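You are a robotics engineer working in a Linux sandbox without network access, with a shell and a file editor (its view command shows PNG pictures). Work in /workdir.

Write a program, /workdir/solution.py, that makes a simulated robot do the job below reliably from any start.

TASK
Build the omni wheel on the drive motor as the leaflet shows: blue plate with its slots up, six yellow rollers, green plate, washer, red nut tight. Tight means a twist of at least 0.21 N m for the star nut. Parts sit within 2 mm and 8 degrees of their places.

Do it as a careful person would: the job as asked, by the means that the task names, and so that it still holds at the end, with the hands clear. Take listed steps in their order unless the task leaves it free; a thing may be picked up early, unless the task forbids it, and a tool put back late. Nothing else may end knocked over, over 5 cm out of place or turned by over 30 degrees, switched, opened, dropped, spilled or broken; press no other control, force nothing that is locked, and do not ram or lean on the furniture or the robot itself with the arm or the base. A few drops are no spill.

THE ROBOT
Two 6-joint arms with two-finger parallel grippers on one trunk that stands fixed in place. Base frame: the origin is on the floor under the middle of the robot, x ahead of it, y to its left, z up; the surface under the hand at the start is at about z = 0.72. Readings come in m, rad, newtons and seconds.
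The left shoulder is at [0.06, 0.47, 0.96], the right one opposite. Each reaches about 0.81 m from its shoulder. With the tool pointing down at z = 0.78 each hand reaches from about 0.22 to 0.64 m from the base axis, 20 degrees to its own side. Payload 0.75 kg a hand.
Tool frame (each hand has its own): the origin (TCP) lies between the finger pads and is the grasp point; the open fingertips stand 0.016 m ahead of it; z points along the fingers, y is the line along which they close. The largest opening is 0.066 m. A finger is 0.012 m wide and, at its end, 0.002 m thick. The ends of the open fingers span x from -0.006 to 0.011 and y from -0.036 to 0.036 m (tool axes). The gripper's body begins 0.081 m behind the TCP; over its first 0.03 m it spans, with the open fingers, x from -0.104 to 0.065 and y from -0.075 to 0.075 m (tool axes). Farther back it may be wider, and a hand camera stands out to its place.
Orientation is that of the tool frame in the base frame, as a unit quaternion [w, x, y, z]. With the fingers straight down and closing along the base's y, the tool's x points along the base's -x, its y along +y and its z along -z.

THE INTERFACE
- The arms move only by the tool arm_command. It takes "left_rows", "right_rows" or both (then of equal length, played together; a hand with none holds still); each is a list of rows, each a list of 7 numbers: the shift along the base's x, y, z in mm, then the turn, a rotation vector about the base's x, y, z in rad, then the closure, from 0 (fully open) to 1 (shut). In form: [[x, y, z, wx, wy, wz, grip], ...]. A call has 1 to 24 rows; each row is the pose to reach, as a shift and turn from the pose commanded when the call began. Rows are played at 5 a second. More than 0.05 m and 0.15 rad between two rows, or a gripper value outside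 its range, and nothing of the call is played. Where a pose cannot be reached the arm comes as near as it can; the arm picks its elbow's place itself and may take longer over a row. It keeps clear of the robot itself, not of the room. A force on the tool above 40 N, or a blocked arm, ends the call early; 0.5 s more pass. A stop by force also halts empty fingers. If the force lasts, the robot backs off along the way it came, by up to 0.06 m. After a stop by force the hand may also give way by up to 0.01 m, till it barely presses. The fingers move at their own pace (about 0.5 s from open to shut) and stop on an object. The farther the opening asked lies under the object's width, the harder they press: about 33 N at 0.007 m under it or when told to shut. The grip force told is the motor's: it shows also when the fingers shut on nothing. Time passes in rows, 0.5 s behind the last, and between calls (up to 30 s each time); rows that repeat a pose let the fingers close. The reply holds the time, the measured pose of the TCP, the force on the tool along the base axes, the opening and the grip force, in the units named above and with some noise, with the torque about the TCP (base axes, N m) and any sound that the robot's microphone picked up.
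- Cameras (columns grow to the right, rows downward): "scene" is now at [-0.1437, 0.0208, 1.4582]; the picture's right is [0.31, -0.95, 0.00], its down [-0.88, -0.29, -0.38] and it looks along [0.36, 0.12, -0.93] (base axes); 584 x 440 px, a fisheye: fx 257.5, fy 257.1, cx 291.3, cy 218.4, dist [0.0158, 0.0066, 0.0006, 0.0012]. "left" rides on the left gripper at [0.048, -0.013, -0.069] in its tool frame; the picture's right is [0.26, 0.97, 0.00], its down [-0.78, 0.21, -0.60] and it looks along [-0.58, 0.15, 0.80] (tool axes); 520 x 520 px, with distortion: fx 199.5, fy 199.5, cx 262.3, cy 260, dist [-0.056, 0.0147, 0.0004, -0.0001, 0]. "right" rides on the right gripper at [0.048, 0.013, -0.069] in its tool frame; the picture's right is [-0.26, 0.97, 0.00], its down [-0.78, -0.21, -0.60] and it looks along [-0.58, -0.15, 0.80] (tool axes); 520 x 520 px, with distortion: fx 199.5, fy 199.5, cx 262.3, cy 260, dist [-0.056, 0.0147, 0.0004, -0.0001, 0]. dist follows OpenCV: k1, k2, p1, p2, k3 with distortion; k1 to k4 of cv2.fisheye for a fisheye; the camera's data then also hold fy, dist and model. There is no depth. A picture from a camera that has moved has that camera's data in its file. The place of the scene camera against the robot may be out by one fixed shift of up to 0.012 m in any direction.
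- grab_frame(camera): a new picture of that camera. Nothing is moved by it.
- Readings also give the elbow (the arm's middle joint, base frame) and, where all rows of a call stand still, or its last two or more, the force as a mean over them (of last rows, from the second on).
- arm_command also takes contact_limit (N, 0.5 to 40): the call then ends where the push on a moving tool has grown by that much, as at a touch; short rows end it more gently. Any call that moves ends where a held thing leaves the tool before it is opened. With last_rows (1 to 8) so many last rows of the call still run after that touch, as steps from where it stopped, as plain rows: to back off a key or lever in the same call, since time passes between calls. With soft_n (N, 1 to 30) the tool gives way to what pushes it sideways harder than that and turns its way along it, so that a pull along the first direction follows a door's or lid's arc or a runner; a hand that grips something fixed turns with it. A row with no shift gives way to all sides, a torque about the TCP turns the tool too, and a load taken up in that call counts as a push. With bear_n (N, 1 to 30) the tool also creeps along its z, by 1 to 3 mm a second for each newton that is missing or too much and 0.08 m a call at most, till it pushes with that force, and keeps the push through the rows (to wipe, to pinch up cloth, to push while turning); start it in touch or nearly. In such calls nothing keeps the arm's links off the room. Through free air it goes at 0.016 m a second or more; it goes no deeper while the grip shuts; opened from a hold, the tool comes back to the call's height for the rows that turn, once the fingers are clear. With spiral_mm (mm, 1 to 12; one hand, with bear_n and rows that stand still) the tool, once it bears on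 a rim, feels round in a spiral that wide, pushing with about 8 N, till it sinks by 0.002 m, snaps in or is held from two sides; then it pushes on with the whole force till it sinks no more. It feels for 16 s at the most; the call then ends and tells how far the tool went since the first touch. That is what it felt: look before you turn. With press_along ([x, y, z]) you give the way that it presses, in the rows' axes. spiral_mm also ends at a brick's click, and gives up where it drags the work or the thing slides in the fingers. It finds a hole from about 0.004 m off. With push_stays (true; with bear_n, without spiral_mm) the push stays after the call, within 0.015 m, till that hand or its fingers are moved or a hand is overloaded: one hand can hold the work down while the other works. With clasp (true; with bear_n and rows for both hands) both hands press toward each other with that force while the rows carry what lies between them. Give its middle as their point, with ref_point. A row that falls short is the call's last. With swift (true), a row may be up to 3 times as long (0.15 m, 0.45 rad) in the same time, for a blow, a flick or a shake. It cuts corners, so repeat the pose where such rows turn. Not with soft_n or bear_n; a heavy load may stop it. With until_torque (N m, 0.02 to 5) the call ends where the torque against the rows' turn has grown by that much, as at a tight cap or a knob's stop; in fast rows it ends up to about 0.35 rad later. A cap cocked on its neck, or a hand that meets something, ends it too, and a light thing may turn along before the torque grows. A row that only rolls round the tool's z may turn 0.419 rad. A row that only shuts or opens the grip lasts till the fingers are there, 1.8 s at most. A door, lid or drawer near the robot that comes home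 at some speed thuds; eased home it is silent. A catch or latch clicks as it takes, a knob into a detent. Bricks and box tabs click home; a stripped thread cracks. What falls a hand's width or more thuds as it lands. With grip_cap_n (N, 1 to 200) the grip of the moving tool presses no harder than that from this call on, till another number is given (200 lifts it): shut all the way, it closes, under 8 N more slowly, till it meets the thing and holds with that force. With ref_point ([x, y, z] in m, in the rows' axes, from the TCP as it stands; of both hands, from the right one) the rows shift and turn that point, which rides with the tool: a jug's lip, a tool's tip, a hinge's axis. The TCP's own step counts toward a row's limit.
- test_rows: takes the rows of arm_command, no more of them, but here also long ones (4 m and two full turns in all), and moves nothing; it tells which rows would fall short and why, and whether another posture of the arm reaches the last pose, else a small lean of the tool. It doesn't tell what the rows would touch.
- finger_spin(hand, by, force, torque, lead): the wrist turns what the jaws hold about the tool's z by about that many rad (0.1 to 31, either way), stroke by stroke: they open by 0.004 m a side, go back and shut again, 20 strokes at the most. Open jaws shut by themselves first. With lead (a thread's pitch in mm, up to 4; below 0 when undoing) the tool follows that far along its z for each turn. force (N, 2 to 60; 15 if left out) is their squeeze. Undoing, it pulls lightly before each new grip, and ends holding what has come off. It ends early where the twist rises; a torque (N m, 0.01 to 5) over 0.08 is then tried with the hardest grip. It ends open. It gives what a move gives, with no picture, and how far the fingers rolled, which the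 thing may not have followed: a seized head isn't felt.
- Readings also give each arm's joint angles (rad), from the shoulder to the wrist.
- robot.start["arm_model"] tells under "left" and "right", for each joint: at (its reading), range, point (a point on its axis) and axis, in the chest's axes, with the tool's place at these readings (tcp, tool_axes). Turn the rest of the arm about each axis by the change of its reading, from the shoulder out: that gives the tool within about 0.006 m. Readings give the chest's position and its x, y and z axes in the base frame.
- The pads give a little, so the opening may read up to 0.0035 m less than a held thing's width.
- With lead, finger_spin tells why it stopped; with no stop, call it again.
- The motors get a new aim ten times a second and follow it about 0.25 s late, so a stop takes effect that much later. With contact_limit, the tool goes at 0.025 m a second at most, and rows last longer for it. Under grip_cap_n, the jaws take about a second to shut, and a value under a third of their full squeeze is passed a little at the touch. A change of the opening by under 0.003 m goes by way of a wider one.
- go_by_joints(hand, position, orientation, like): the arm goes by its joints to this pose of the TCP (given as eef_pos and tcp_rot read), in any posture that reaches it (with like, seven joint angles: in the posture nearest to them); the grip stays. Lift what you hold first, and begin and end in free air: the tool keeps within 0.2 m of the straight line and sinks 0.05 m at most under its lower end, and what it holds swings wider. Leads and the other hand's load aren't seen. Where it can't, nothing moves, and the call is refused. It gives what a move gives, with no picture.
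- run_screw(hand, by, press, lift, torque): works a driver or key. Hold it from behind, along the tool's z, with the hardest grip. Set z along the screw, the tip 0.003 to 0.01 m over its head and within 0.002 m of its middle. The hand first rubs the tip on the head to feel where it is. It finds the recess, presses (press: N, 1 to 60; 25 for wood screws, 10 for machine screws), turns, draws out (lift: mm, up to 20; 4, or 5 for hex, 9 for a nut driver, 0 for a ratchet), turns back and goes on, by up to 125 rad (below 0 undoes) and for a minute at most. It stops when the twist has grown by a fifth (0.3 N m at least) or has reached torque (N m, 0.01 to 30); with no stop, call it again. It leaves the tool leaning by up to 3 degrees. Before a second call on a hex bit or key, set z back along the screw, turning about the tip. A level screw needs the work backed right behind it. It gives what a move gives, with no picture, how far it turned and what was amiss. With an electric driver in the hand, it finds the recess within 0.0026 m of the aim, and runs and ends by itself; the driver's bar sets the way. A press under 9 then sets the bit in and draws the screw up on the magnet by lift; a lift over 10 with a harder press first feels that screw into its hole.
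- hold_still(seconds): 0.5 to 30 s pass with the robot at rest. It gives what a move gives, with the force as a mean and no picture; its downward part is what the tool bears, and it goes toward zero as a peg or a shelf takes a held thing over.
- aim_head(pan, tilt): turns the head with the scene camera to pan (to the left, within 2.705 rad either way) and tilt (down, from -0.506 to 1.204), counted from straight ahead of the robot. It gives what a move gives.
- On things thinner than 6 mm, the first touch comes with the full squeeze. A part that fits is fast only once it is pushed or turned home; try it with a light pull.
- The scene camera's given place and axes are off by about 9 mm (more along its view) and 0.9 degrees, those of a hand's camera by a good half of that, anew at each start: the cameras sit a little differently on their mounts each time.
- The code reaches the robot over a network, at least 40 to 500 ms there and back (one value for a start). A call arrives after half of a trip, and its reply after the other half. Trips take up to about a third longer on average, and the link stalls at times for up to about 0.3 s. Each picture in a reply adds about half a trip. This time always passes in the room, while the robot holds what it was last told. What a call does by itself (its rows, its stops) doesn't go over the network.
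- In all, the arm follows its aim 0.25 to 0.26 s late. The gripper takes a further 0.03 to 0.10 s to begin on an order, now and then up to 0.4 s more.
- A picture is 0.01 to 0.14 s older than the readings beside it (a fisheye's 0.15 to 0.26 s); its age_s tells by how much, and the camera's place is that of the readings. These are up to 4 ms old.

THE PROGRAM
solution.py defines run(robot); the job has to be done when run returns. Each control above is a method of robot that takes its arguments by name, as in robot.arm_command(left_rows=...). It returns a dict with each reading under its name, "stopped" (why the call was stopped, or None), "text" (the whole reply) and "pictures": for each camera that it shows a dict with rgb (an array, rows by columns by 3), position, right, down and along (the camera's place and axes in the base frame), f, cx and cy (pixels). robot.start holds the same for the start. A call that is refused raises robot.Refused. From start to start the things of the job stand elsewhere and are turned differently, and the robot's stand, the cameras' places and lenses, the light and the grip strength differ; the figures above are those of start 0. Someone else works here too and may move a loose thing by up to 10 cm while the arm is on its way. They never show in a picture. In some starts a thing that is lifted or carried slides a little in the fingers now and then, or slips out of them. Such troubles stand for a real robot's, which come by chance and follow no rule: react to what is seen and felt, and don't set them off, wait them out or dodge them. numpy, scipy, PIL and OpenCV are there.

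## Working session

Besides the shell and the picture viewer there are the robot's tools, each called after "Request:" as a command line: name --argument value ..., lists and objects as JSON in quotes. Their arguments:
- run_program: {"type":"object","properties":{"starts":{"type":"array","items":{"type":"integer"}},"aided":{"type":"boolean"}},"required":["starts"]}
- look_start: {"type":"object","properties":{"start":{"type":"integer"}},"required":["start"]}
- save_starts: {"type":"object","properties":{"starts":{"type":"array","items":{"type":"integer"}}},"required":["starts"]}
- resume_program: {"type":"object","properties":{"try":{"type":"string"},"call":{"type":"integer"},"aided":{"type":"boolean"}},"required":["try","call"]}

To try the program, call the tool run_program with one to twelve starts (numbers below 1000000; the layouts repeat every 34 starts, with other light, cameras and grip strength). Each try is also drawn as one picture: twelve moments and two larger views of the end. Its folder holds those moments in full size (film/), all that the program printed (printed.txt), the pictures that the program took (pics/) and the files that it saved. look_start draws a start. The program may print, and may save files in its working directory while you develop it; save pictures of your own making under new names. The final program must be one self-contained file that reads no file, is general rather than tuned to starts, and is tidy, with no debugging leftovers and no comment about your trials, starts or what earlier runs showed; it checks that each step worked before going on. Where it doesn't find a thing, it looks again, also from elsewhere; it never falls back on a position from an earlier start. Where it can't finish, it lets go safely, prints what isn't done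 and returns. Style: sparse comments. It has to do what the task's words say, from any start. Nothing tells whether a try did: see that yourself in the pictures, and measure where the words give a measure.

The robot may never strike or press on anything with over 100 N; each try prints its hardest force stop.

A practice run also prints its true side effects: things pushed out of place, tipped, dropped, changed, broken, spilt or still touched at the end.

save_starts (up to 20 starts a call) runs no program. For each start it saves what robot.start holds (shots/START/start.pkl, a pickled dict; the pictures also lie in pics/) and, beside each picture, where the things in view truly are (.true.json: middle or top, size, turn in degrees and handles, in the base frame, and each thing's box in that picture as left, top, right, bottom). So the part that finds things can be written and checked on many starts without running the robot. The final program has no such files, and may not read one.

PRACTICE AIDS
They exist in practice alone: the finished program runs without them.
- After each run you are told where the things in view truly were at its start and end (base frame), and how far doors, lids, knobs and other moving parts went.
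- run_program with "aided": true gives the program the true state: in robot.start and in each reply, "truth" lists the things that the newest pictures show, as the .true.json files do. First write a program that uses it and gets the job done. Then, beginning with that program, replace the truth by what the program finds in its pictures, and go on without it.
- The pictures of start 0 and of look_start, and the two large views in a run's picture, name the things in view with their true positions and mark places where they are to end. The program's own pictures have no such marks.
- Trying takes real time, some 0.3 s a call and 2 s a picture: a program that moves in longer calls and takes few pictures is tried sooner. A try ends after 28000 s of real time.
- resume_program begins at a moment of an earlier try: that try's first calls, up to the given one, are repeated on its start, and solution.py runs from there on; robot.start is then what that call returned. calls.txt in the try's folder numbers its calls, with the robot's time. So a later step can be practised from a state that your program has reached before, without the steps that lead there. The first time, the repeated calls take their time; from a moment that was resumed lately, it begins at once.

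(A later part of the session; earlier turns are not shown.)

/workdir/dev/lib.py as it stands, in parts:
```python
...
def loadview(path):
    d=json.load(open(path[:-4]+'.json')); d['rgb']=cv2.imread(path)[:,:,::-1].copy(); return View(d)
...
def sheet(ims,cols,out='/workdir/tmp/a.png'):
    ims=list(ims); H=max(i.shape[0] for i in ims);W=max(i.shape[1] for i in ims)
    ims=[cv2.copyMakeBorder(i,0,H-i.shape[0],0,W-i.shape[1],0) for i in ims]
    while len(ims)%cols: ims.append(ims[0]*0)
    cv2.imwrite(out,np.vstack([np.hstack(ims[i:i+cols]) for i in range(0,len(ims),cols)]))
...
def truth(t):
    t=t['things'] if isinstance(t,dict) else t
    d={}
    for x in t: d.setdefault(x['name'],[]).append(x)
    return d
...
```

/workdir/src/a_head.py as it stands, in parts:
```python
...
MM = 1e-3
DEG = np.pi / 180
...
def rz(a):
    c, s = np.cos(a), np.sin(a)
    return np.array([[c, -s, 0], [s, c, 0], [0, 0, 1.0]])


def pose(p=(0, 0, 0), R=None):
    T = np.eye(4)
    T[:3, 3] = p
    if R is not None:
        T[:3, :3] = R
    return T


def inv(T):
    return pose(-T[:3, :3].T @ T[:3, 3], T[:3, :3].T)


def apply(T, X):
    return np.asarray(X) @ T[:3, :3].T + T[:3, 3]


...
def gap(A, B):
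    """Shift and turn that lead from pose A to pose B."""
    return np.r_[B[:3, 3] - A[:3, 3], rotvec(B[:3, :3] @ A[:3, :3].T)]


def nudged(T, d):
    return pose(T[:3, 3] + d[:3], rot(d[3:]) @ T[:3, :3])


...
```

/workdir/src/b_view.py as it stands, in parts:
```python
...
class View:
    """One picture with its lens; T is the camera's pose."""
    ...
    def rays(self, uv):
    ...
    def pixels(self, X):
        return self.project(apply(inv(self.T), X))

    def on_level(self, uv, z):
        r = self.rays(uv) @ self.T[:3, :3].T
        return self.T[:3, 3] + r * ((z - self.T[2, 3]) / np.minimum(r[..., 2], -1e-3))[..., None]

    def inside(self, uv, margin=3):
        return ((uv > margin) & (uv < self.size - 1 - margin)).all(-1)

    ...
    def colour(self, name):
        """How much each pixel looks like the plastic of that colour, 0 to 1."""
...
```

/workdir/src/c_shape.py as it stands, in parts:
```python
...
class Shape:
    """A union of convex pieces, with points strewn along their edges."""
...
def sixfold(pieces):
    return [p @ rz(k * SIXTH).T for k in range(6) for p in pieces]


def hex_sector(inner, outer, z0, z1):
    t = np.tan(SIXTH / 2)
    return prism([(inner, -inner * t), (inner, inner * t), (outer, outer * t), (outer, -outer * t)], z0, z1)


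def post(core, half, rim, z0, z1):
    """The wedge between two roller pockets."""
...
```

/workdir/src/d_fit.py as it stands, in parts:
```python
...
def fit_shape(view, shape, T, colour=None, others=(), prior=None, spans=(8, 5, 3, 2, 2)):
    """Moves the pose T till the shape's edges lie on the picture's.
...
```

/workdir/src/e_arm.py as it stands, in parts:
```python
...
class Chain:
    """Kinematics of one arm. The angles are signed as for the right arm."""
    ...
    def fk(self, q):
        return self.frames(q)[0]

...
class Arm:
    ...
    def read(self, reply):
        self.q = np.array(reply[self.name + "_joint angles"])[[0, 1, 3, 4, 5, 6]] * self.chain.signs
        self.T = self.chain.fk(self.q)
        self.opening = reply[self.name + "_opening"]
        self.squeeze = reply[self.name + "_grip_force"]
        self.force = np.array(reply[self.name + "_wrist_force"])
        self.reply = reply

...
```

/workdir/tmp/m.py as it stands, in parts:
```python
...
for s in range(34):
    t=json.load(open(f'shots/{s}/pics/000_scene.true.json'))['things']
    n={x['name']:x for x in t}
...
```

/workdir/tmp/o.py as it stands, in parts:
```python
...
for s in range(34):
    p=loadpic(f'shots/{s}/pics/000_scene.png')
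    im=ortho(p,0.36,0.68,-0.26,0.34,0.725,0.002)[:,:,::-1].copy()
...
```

View /workdir/tmp/a.png

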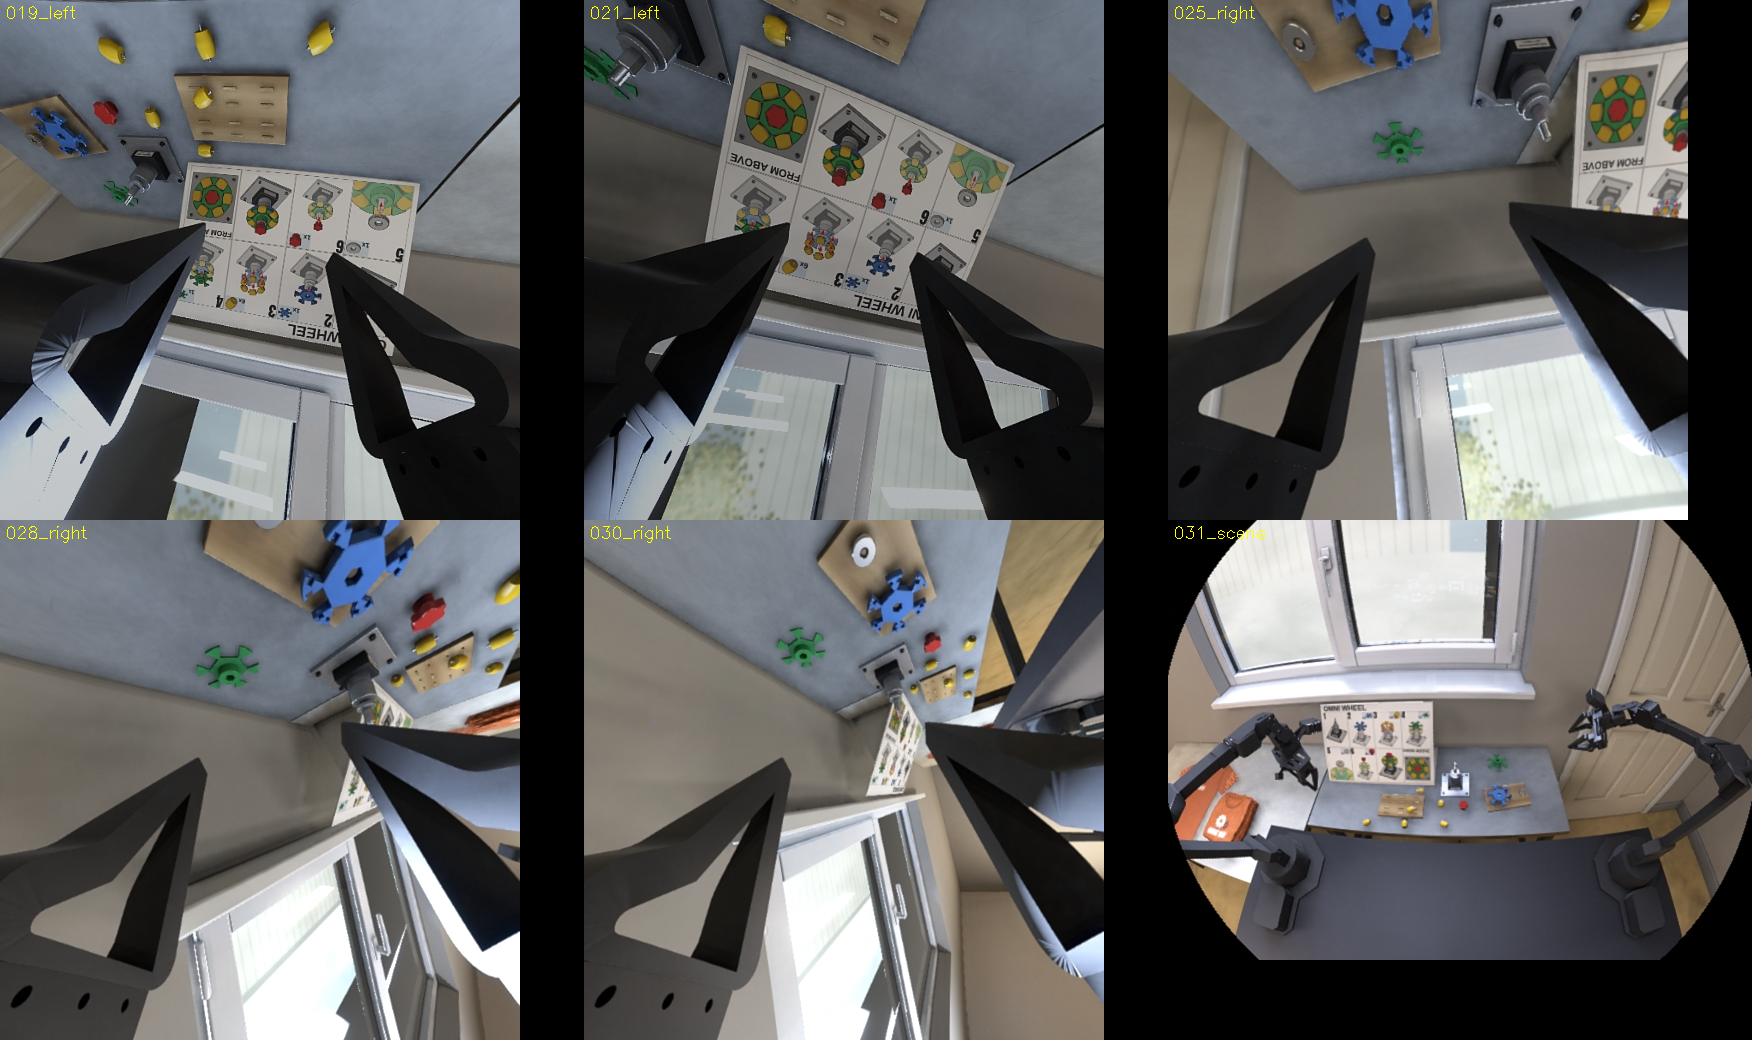

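View /workdir/tmp/b.png

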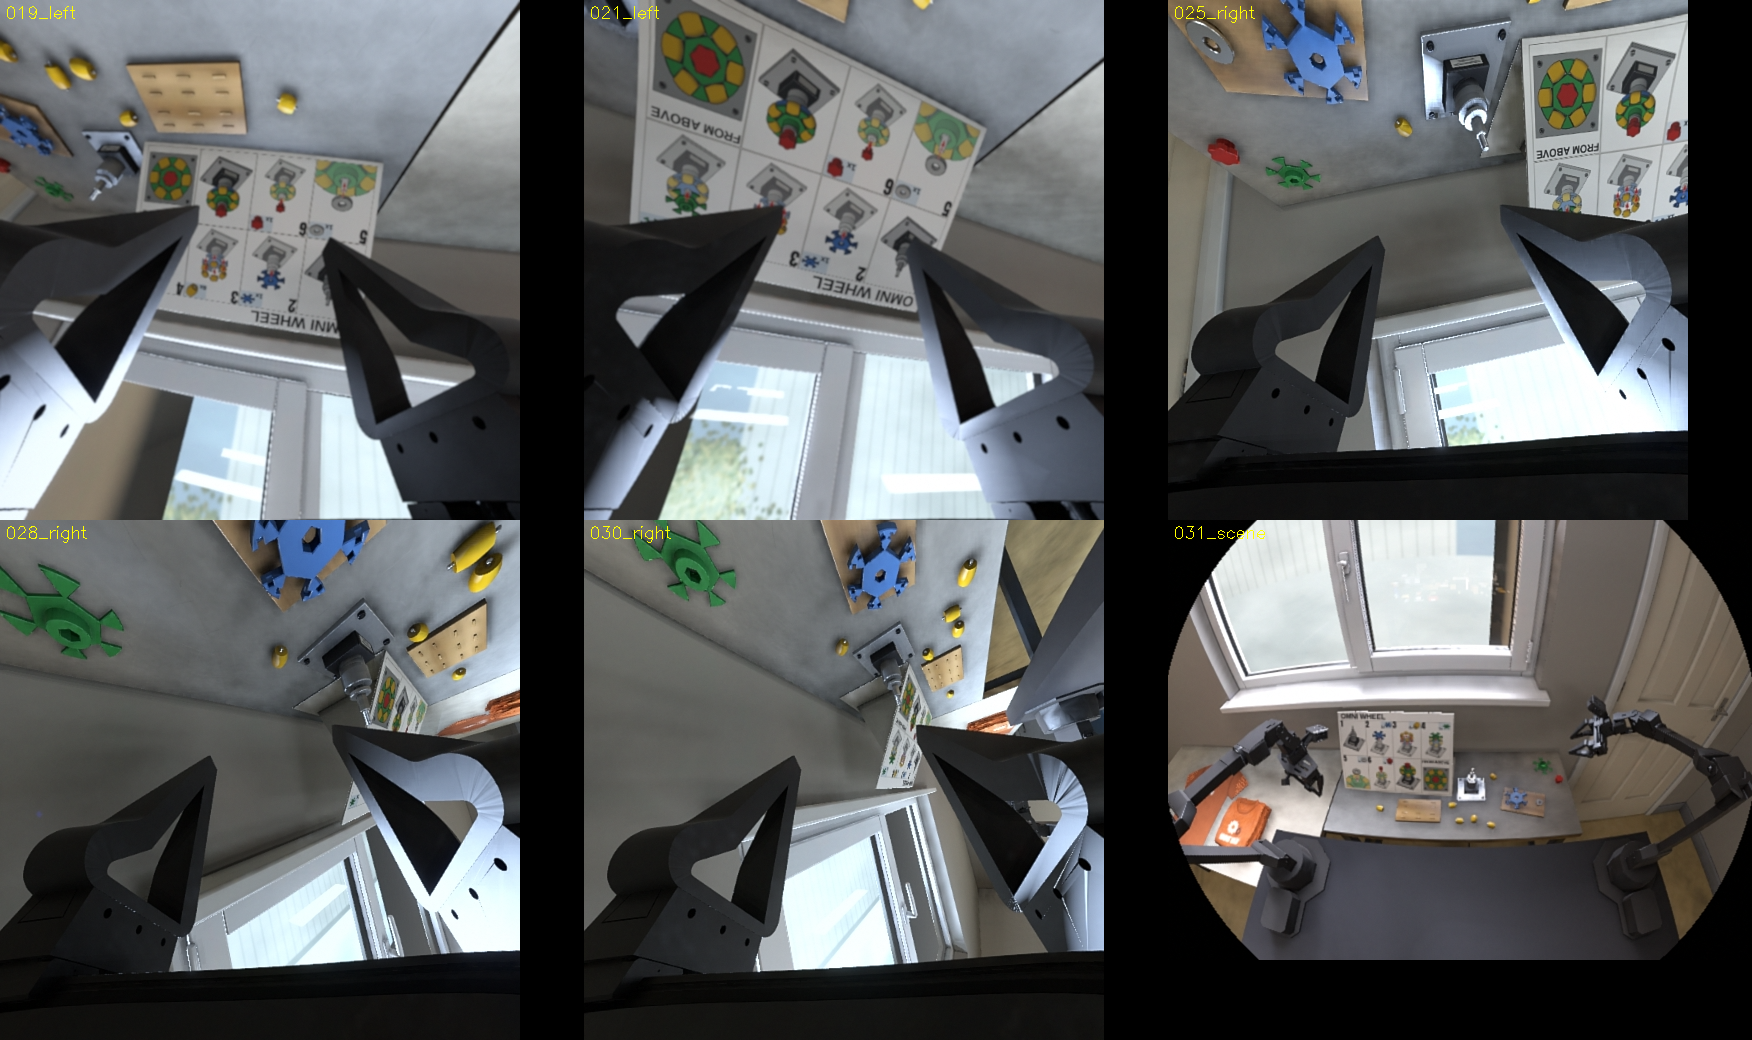

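```bash
cd /workdir && cat > tmp/t.py <<'E'
exec(open('dev/lib.py').read())
def tri(obs):
    A=np.zeros((3,3));b=np.zeros(3);R=[]
    for v,uv in obs:
        r=v.T[:3,:3]@v.rays(np.array(uv,float)); P=np.eye(3)-np.outer(r,r); A+=P;b+=P@v.T[:3,3];R.append((P,v.T[:3,3]))
    X=np.linalg.solve(A,b); return X,[round(np.linalg.norm(P@(X-o))*1e3) for P,o in R]
V={n:loadview(f'runs/007_start0/pics/{n}.png') for n in '019_left 021_left 025_right 028_right 030_right 031_scene'.split()}
a,b,c,d,e,s=V.values()
print('table corner',c.on_level(np.array([132,190.]),.72),s.on_level(np.array([381,227.]),.72),'edge',c.on_level(np.array([387,163.]),.72),d.on_level(np.array([[0,145.],[290,202]]),.72),e.on_level(np.array([[0,15.],[255,195]]),.72))
print('sill right low',tri([(c,(194,322)),(d,(188,370)),(s,(366,178))]))
print('sill right up',tri([(c,(194,340)),(d,(185,392)),(s,(366,170))]))
print('sill left',tri([(e,(340,275)),(s,(45,185))]))
print('leaflet bottom right',a.on_level(np.array([187,162.]),.72),b.on_level(np.array([157,46.]),.72),c.on_level(np.array([412,55.]),.72),s.on_level(np.array([266,264.]),.72))
print('leaflet bottom left',a.on_level(np.array([419,183.]),.72),b.on_level(np.array([429,164.]),.72))
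print('leaflet top right',tri([(d,(332,305)),(e,(282,275)),(s,(264,182))]))
print('leaflet top left',tri([(a,(393,355)),(s,(154,182))]))
print('foot',c.on_level(np.array([349,163.]),.72),d.on_level(np.array([291,202.]),.72))
print('tip',tri([(a,(130,202)),(b,(33,79)),(c,(378,135)),(s,(287,243))]))
sh,_=pickle.load(open('runs/007_start0/log.pkl','rb')); print(truth(sh[3]['truth'])['wheel leaflet'])
E
python3 tmp/t.py
```

```text
table corner [ 0.6304 -0.3485  0.72  ] [ 0.6706 -0.3974  0.72  ] edge [0.6635 0.2244 0.72  ] [[ 0.6521 -0.375   0.72  ]
 [ 0.6394  0.0725  0.72  ]] [[ 0.6137 -0.3839  0.72  ]
 [ 0.6468  0.0959  0.72  ]]
sill right low (array([ 0.616 , -0.2399,  1.0022]), [3, 18, 21])
sill right up (array([ 0.6278, -0.2424,  1.0293]), [1, 17, 16])
sill left (array([0.6594, 1.2315, 1.0019]), [7, 7])
leaflet bottom right [0.4766 0.0991 0.72  ] [0.482  0.0895 0.72  ] [0.4486 0.122  0.72  ] [0.4751 0.095  0.72  ]
leaflet bottom left [0.5092 0.5467 0.72  ] [0.5141 0.5502 0.72  ]
leaflet top right (array([0.613 , 0.0976, 0.9819]), [7, 6, 12])
leaflet top left (array([0.5987, 0.4976, 1.0191]), [1, 1])
foot [0.6465 0.1219 0.72  ] [0.6385 0.0751 0.72  ]
tip (array([0.4595, 0.0264, 0.8438]), [12, 7, 14, 15])
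[{'name': 'wheel leaflet', 'centre': [0.543, 0.301, 0.853], 'size': [0.42, 0.193, 0.265], 'yaw': -90.0, 'tilt': 0, 'foot_top_z': [0.72, 0.985]}]
```

```bash
cd /workdir && cat > tmp/t.py <<'E'
exec(open('dev/lib.py').read())
ims=[]
for s in (0,12):
  sh,_=pickle.load(open(f'runs/007_start{s}/log.pkl','rb'))
  for o in sh[:3]:
    v=View(o['pic']); T=o['TR']
    # orthophoto in the plane through the tool axis that faces the camera
    n=inv(T)[:3,:3]@(v.T[:3,3]-T[:3,3]); ax=1 if abs(n[0])>abs(n[1]) else 0
    g=np.arange(-140,140,0.5); h=np.arange(-240,40,0.5); U,W=np.meshgrid(g,h); X=np.zeros(U.shape+(3,)); X[...,ax]=U; X[...,2]=W
    im=cv2.remap(v.rgb,v.pixels(apply(T,X*MM)).astype(np.float32),None,cv2.INTER_CUBIC); im=(255*(np.clip(im,0,255)/255)**0.55).astype(np.uint8)[:,:,::-1].copy()
    for k in range(0,560,40):
        for l in range(0,560,40): cv2.circle(im,(k,l),1,(0,255,255) if k!=280 and l!=480 else (0,0,255),-1)
    cv2.putText(im,'xy'[ax]+str(np.round(n,2)),(4,16),0,0.5,(0,0,255),1); ims.append(im)
sheet(ims,3)
E
python3 tmp/t.py
```

```text
(no output)
```

View /workdir/tmp/a.png

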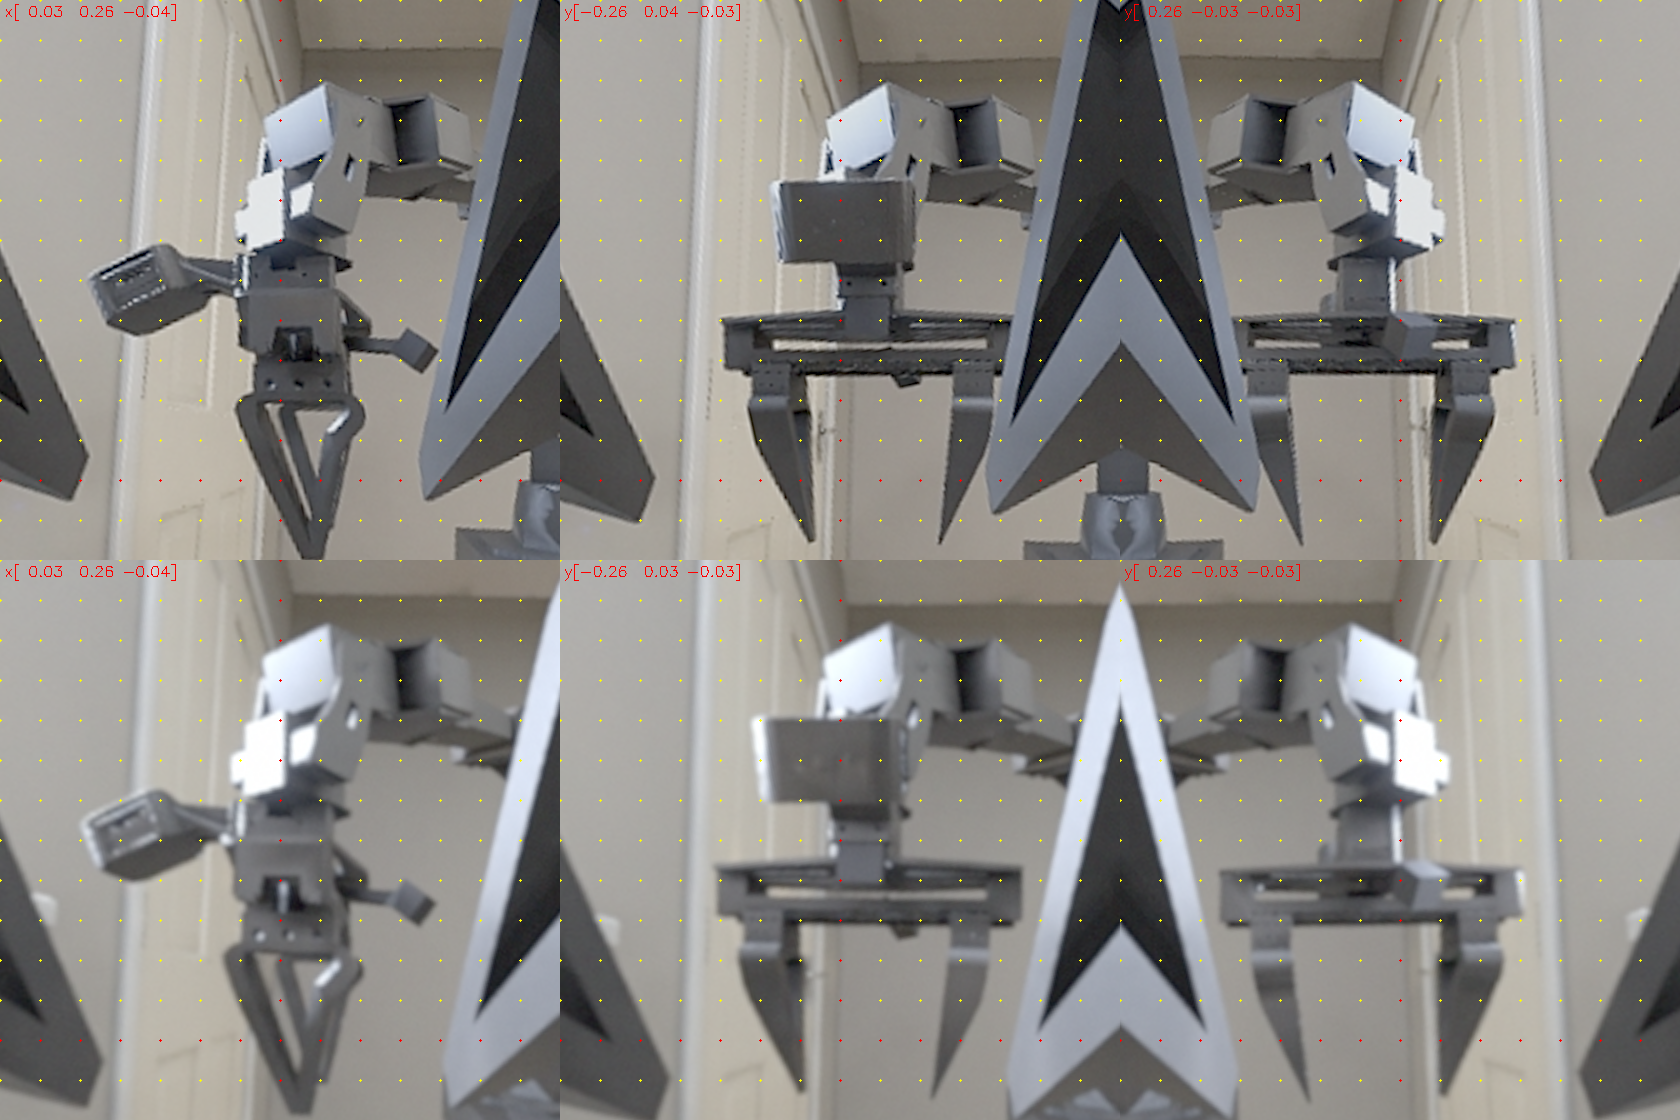

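```bash
cd /workdir && ls runs/005_start0 runs/005_start0/pics | grep -v json | tr '\n' ' '; python3 - <<'E'
import pickle
for s in (0,12,15):
    d=pickle.load(open(f'/workdir/runs/005_start{s}/log.pkl','rb'))
    print(type(d),len(d)); 
    x=d if isinstance(d,list) else d[0]
    print(x[0].keys() if hasattr(x[0],'keys') else x[0])
    if s==0: print([(i,o.get('tag'),o.get('cam'),o.get('opening',o.get('read',{}).get('right_opening'))) for i,o in enumerate(x)])
E
cat dev/xlib.py | head -40
```

```text
runs/005_start0: calls.txt film film.png log.pkl pics printed.txt solution.py  runs/005_start0/pics: 000_left.png 000_right.png 000_scene.png 002_scene.png 004_right.png 006_right.png 009_right.png 011_right.png 013_right.png 016_right.png 018_right.png 021_right.png 023_right.png 025_right.png 027_right.png 030_right.png 033_right.png 035_right.png 038_right.png 040_right.png 042_right.png 045_right.png 047_right.png 049_right.png 052_right.png <class 'tuple'> 3
('right', [array([ 0.392, -0.138,  0.802]), array([[-7.07106781e-01, -7.07106781e-01,  8.64001590e-19],
       [-7.07106781e-01,  7.07106781e-01,  5.98197459e-19],
       [-5.23436019e-19, -1.48287279e-18, -1.00000000e+00]]), 0.0], {'stopped': None, 'text': "clock: 3.5\nleft_eef_pos: [0.2697, 0.1075, 1.0798]\nleft_tcp_rot: [-0.004, 0.001, 1.0, 0.009]\nleft_wrist_force: [0.4, -0.6, 0.5]\nleft_ft_torque: [-0.07, 0.0, -0.04]\nleft_opening: 0.0659\nleft_grip_force: 0.1\nleft_joint angles: [1.047, 0.225, 0.0, 1.21, -0.002, 1.724, 1.044]\nleft_elbow: [0.1226, 0.3607, 1.2369]\nright_eef_pos: [0.3904, -0.1369, 0.807]\nright_tcp_rot: [-0.001, -0.38, 0.925, 0.008]\nright_wrist_force: [0.6, 0.6, 2.4]\nright_ft_torque: [-0.03, 0.07, -0.07]\nright_opening: 0.0658\nright_grip_force: 0.1\nright_joint angles: [0.782, 0.602, 0.0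, 1.559, 0.019, 0.979, -0.01]\nright_elbow: [0.2166, -0.3157, 1.1751]\nright joints allow a turn about the tool's z of: [2.967, -2.967]\nchest position: [-0.0001, 0.0, 0.96]\nchest axes: [[1.0, 0.0, 0.0], [0.0, 1.0, 0.0], [0.0, 0.0, 1.0]]\nhead pan, tilt: [0.002, 0.951]", 'clock': 3.5, 'left_eef_pos': [0.2697, 0.1075, 1.0798], 'left_tcp_rot': [-0.004, 0.001, 1.0, 0.009], 'left_wrist_force': [0.4, -0.6, 0.5], 'left_ft_torque': [-0.07, 0.0, -0.04], 'left_opening': 0.0659, 'left_grip_force': 0.1, 'left_joint angles': [1.047, 0.225, 0.0, 1.21, -0.002, 1.724, 1.044], 'left_elbow': [0.1226, 0.3607, 1.2369], 'right_eef_pos': [0.3904, -0.1369, 0.807], 'right_tcp_rot': [-0.001, -0.38, 0.925, 0.008], 'right_wrist_force': [0.6, 0.6, 2.4], 'right_ft_torque': [-0.03, 0.07, -0.07], 'right_opening': 0.0658, 'right_grip_force': 0.1, 'right_joint angles': [0.782, 0.602, 0.0, 1.559, 0.019, 0.979, -0.01], 'right_elbow': [0.2166, -0.3157, 1.1751], "right joints allow a turn about the tool's z of": [2.967, -2.967], 'chest position': [-0.0001, 0.0, 0.96], 'chest axes': [[1.0, 0.0, 0.0], [0.0, 1.0, 0.0], [0.0, 0.0, 1.0]], 'head pan, tilt': [0.002, 0.951]})
import numpy as np, pickle, time
from scipy.spatial.transform import Rotation as Ro
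np.set_printoptions(precision=4,suppress=True,linewidth=200)
DOWN=np.diag([-1.,1,-1])
def q2R(q): return Ro.from_quat([q[1],q[2],q[3],q[0]]).as_matrix()
def rot(v): return Ro.from_rotvec(v).as_matrix()
def rv(R): return Ro.from_matrix(R).as_rotvec()
SH={'left':np.array([0.06,0.47,0.96]),'right':np.array([0.06,-0.47,0.96])}
def ori(yaw,lean=0,side=0): return rot([0,0,yaw])@rot([0,-lean,0])@rot([side,0,0])@DOWN
def az(h,p): return np.arctan2(p[1]-SH[h][1],p[0]-SH[h][0])
class X:
    def __init__(s,robot):
        s.r=robot; s.last=robot.start; s.log=[]; s.shots=[]
        s.cmd={h:[np.array(s.last[h+'_eef_pos']),q2R(s.last[h+'_tcp_rot']),0.] for h in SH}
    def pose(s,h): return np.array(s.last[h+'_eef_pos']),q2R(s.last[h+'_tcp_rot'])
    def rows(s,h,poses,**k):
        p0,R0,g0=s.cmd[h]
        rows=[[float(x) for x in list((np.array(p)-p0)*1000)+list(rv(R@R0.T))+[g]] for p,R,g in poses]
        s.last=s.r.arm_command(**{h+'_rows':rows},**k)
        s.cmd[h]=[np.array(poses[-1][0],float),poses[-1][1],poses[-1][2]]
        s.log.append((h,[x for x in s.cmd[h]],{k:v for k,v in s.last.items() if k not in('pictures','truth')}))
        if s.last['stopped']: print('STOPPED',s.last['stopped'])
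        return s.last
    def move(s,h,p,R=None,g=None,step=0.035,hold=0,**k):
        p0,R0,g0=s.cmd[h]; g=g0 if g is None else g; R=R0 if R is None else R
        d=np.array(p)-p0; w=rv(R@R0.T)
        n=int(max(np.linalg.norm(d)/step,np.linalg.norm(w)/0.13)+1)
        P=[(p0+d*(i+1)/n,rot(w*(i+1)/n)@R0,g) for i in range(n)]; P+=[P[-1]]*hold
        for i in range(0,len(P),24): s.rows(h,P[i:i+24],**k)
        return s.last
    def show(s,h,tag=''):
        p,R=s.pose(h); c=s.cmd[h]
        print(tag,'t',s.last['clock'],'cmd',c[0],'err mm',np.round((p-c[0])*1000,1),'deg',np.round(np.degrees(rv(R@c[1].T)),2),'F',s.last[h+'_wrist_force'],'T',s.last[h+'_ft_torque'],'o',s.last[h+'_opening'],s.last[h+'_grip_force'])
    def shot(s,c,tag=''):
        r=s.r.grab_frame(camera=c); s.shots.append(dict(cam=c,tag=tag,pic=r['pictures'][c],truth=r.get('truth'),read={k:v for k,v in s.last.items() if k not in('pictures','truth','text')})); return r['pictures'][c]
    def save(s): pickle.dump((s.log,s.shots,s.r.start.get('arm_model')),open('log.pkl','wb'))Traceback (most recent call last):
  File "<stdin>", line 7, in <module>
AttributeError: 'tuple' object has no attribute 'get'
```

```bash
cd /workdir && cat > tmp/t.py <<'E'
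exec(open('dev/lib.py').read())
ims=[]
for s in range(34):
    v=loadview(f'shots/{s}/pics/000_scene.png'); t=truth(json.load(open(f'shots/{s}/pics/000_scene.true.json')))
    if 'wheel leaflet' not in t: print(s,'none'); continue
    l=t['wheel leaflet'][0]; c=np.array(l['centre']); print(s,c,l['yaw'],l['size'],end=' | ' if s%2==0 else '\n')
    F=pose([c[0],c[1],0],rz((l['yaw']+90)*DEG))
    im=v.rgb[:,:,::-1].astype(np.uint8).copy()
    def line(a,b,col):
        P=v.pixels(apply(F,np.linspace(a,b,30))); cv2.polylines(im,[(P*8).astype(np.int32)],False,col,1,cv2.LINE_AA,3)
    line([.105,-.67,.72],[.105,.3,.72],(0,0,255)); line([.105,-.67,.72],[-.33,-.67,.72],(0,0,255)); line([-.33,.25,.72],[-.33,-.67,.72],(0,0,255))
    line([.06,-.54,1.03],[.06,.9,1.03],(0,255,0));line([.06,-.54,1.0],[.06,.9,1.0],(0,255,0))
    line([-.096,-.21,.72],[.05,-.21,.985],(255,0,0));line([-.096,.21,.72],[.05,.21,.985],(255,0,0));line([.05,.21,.985],[.05,-.21,.985],(255,0,0));line([-.096,.21,.72],[-.096,-.21,.72],(255,0,0))
    line([-.085,-.287,.72],[-.085,-.287,.847],(255,0,255))
    p=v.pixels(apply(F,np.array([[0,-.22,.83]])))[0]; M=np.array([[1.5,0,230-1.5*p[0]],[0,1.5,150-1.5*p[1]]])
    if p[1]>70 and 120<p[0]<460: im=cv2.warpAffine(im,M,(460,300)); cv2.putText(im,str(s),(4,16),0,0.5,(0,255,255),1); ims.append(im)
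sheet(ims[:16],4)
E
python3 tmp/t.py
```

```text
0 [0.543 0.301 0.853] -90.0 [0.42, 0.193, 0.265] | 1 [0.588 0.308 0.853] -93.0 [0.42, 0.193, 0.265]
2 [0.541 0.355 0.853] -90.0 [0.42, 0.193, 0.265] | 3 [0.535 0.558 0.853] -92.0 [0.42, 0.193, 0.265]
4 [0.491 0.155 0.853] -90.0 [0.42, 0.193, 0.265] | 5 [0.591 0.308 0.853] -89.0 [0.42, 0.193, 0.265]
6 [0.531 0.358 0.853] -92.0 [0.42, 0.193, 0.265] | 7 [0.541 0.255 0.853] -90.0 [0.42, 0.193, 0.265]
8 [0.59  0.219 0.853] -90.0 [0.42, 0.193, 0.265] | 9 none
10 [0.541 0.255 0.853] -90.0 [0.42, 0.193, 0.265] | 11 [0.539 0.253 0.853] -92.0 [0.42, 0.193, 0.265]
12 [0.523 0.24  0.853] -93.0 [0.42, 0.193, 0.265] | 13 [0.591 0.155 0.853] -90.0 [0.42, 0.193, 0.265]
14 [0.529 0.244 0.853] -90.0 [0.42, 0.193, 0.265] | 15 [0.522 0.147 0.853] -92.0 [0.42, 0.193, 0.265]
16 [0.591 0.155 0.853] -90.0 [0.42, 0.193, 0.265] | 17 [0.535 0.166 0.853] -89.0 [0.42, 0.193, 0.265]
18 [0.54  0.305 0.853] -90.0 [0.42, 0.193, 0.265] | 19 [0.631 0.194 0.853] -93.0 [0.42, 0.193, 0.265]
20 [0.578 0.308 0.853] -93.0 [0.42, 0.193, 0.265] | 21 [0.542 0.253 0.853] -92.0 [0.42, 0.193, 0.265]
22 [0.546 0.353 0.853] -91.0 [0.42, 0.193, 0.265] | 23 [0.531 0.362 0.853] -87.0 [0.42, 0.193, 0.265]
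24 [0.585 0.343 0.853] -90.0 [0.42, 0.193, 0.265] | 25 [0.541 0.246 0.853] -88.0 [0.42, 0.193, 0.265]
26 [0.524 0.459 0.853] -88.0 [0.42, 0.193, 0.265] | 27 [0.591 0.255 0.853] -90.0 [0.42, 0.193, 0.265]
28 [0.541 0.255 0.853] -90.0 [0.42, 0.193, 0.265] | 29 [0.541 0.205 0.853] -89.0 [0.42, 0.193, 0.265]
30 none
31 [0.541 0.255 0.853] -90.0 [0.42, 0.193, 0.265]
32 [0.54  0.204 0.853] -92.0 [0.42, 0.193, 0.265] | 33 [0.541 0.155 0.853] -90.0 [0.42, 0.193, 0.265]
```

View /workdir/tmp/a.png

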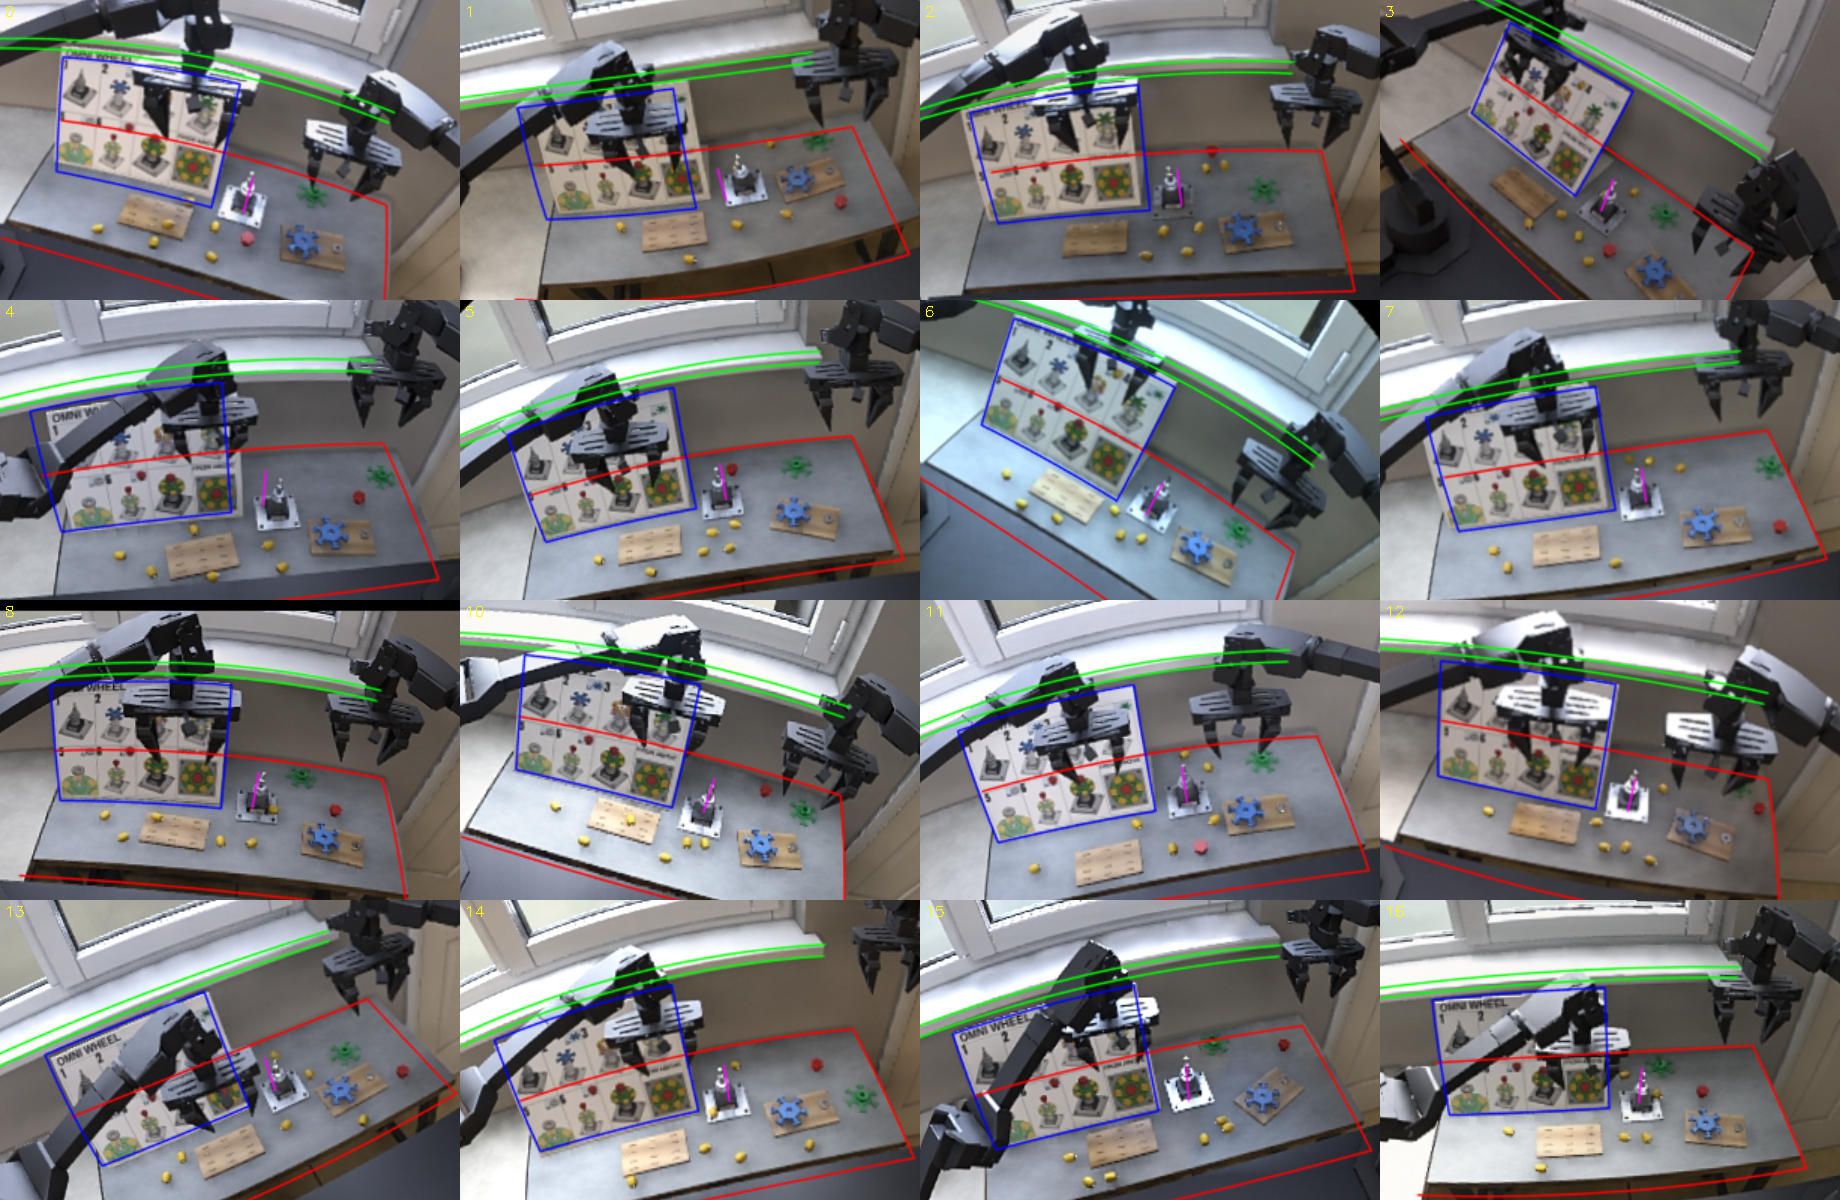

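```bash
cd /workdir
cat > tmp/t.py <<'E'
exec(open('dev/lib.py').read())
from scipy.optimize import least_squares
BL=Shape(sixfold([hex_sector(6.6,22.56,-8.85,0),post(22.56,11.9,42.5,-8.85,0)]))
out={}
for s in (0,12,15):
    log,shots,model=pickle.load(open(f'runs/005_start{s}/log.pkl','rb'))
    ch=Chain(model['right'],np.array([0,0,0.96])); t=truth(pickle.load(open(f'shots/{s}/start.pkl','rb')).get('truth',json.load(open(f'shots/{s}/pics/000_scene.true.json'))))['slotted plate'][0]
    P=pose(np.array(t['centre'])+[0,0,0.005],rz(t['yaw']*DEG)); obs=[]
    for o in shots:
        if o['cam']!='right': continue
        v=View(o['pic']); q=np.array(o['read']['right_joint angles'])[[0,1,3,4,5,6]]
        m=v.colour('blue')>0.5
        n,lab,st,cen=cv2.connectedComponentsWithStats(m.astype(np.uint8)); 
        if n<2: continue
        uv0=v.pixels(P[None,:3,3])[0]; 
        if not v.inside(uv0,20): continue
        k=1+np.argmax(st[1:,4]/(1+np.linalg.norm(cen[1:]-uv0,axis=1)/30)); ys,xs=np.nonzero(lab==k); G=v.on_level(np.c_[xs,ys].astype(float),0.744); c=(G.max(0)+G.min(0))/2
        best=max((fit_shape(v,BL,inv(v.T)@pose([*p[:2],0.747],P[:3,:3]),'blue',spans=(12,8,5,3,2,2)) for p in (c,P[:3,3])),key=lambda f:f.share)
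        if best.share>0.6: obs.append((q,best.T,best.info,inv(ch.fk(q))@v.T,o['tag']))
    out[s]=(obs,P,model); print(s,len(obs),[o[4] for o in obs])
pickle.dump(out,open('tmp/cal.pkl','wb'))
E
python3 tmp/t.py
cat > tmp/t2.py <<'E'
exec(open('dev/lib.py').read())
from scipy.optimize import least_squares
np.set_printoptions(precision=1)
for s,(obs,P,model) in pickle.load(open('tmp/cal.pkl','rb')).items():
    ch=Chain(model['right'],np.array([0,0,0.96])); M=obs[0][3]
    def errs(x): return np.array([gap(ch.fk(q+x[:6])@nudged(M,x[6:12])@T,nudged(P,x[12:18])) for q,T,I,_,tag in obs])
    for name,sq in(('none',1e-6),('offsets',0.04)):
        r=least_squares(lambda x:np.r_[(errs(x)/([5e-4]*3+[8e-3]*3)).ravel(),x/np.array([sq]*6+[.006]*3+[.01]*3+([.001]*3+[.002,.002,.01] if sq>.01 else [.02]*3+[.05]*3))],np.zeros(18),loss='soft_l1')
        e=errs(r.x); print(s,name,'rms',mm:=np.sqrt((e**2).mean(0))*1e3,'dq',r.x[:6]*1e3,'mount',r.x[6:12]*1e3,'P',r.x[12:]*1e3)
    print(np.ptp([o[0] for o in obs],axis=0))
E
python3 tmp/t2.py
```

```text
0 13 ['blue', 'blue', 'blue', 'blue', 'blue', 'blue', 'blue', 'blue', 'blue', 'blue', 'blue', 'blue', 'motor']
12 14 ['blue', 'blue', 'blue', 'blue', 'blue', 'blue', 'blue', 'blue', 'blue', 'blue', 'blue', 'blue', 'motor', 'fing']
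15 13 ['blue', 'blue', 'blue', 'blue', 'blue', 'blue', 'blue', 'blue', 'blue', 'blue', 'blue', 'blue', 'motor']
0 none rms [0.4 1.3 1.1 8.2 5.2 3.5] dq [-0.  0.  0.  0.  0. -0.] mount [  0.8  -4.4   4.2   4.5 -11.  -19.6] P [ -0.1   4.2  -2.3   6.9 -23.3   5.2]
0 offsets rms [0.2 0.2 0.3 3.7 5.1 2.5] dq [-10.7   7.9 -12.8   9.8  29.9 -25.1] mount [ 0.  -3.4  1.2  2.7 -6.1 -0.9] P [-0.2 -0.2 -0.2  0.1 -0.4 -1.9]
[0.2 0.7 1.6 0.9 1.5 3.1]
12 none rms [1.1 0.6 0.5 5.6 4.8 2.8] dq [-0. -0. -0.  0. -0.  0.] mount [ 6.3 -1.4 -9.7  1.4 -2.  22. ] P [-0.4  0.3 -2.3 -6.4 -2.5 15.7]
12 offsets rms [0.3 0.2 0.3 5.8 5.  2.1] dq [-5.2  0.3 -1.1 15.3 -2.7 28.1] mount [  6.5  -3.2 -11.2   1.3  -3.7   2. ] P [ 0.6  0.8 -0.3  1.7  0.9 -7.1]
[0.2 0.6 1.3 0.9 1.5 3.1]
15 none rms [0.7 1.2 1.  7.8 5.5 4. ] dq [-0.  0.  0.  0.  0. -0.] mount [  0.    0.5  -0.6  11.9  -7.4 -38.3] P [ -0.1   1.3  -3.6  -5.7 -24.3  16.7]
15 offsets rms [0.3 0.4 0.3 3.4 4.7 1.6] dq [-10.6   5.3 -10.6  16.9  25.4 -39. ] mount [-1.   2.1 -4.1  9.6 -5.7 -2.1] P [-1.2 -0.4 -0.  -0.7 -1.  -1.5]
[0.3 0.4 1.  1.1 1.4 3.1]
```

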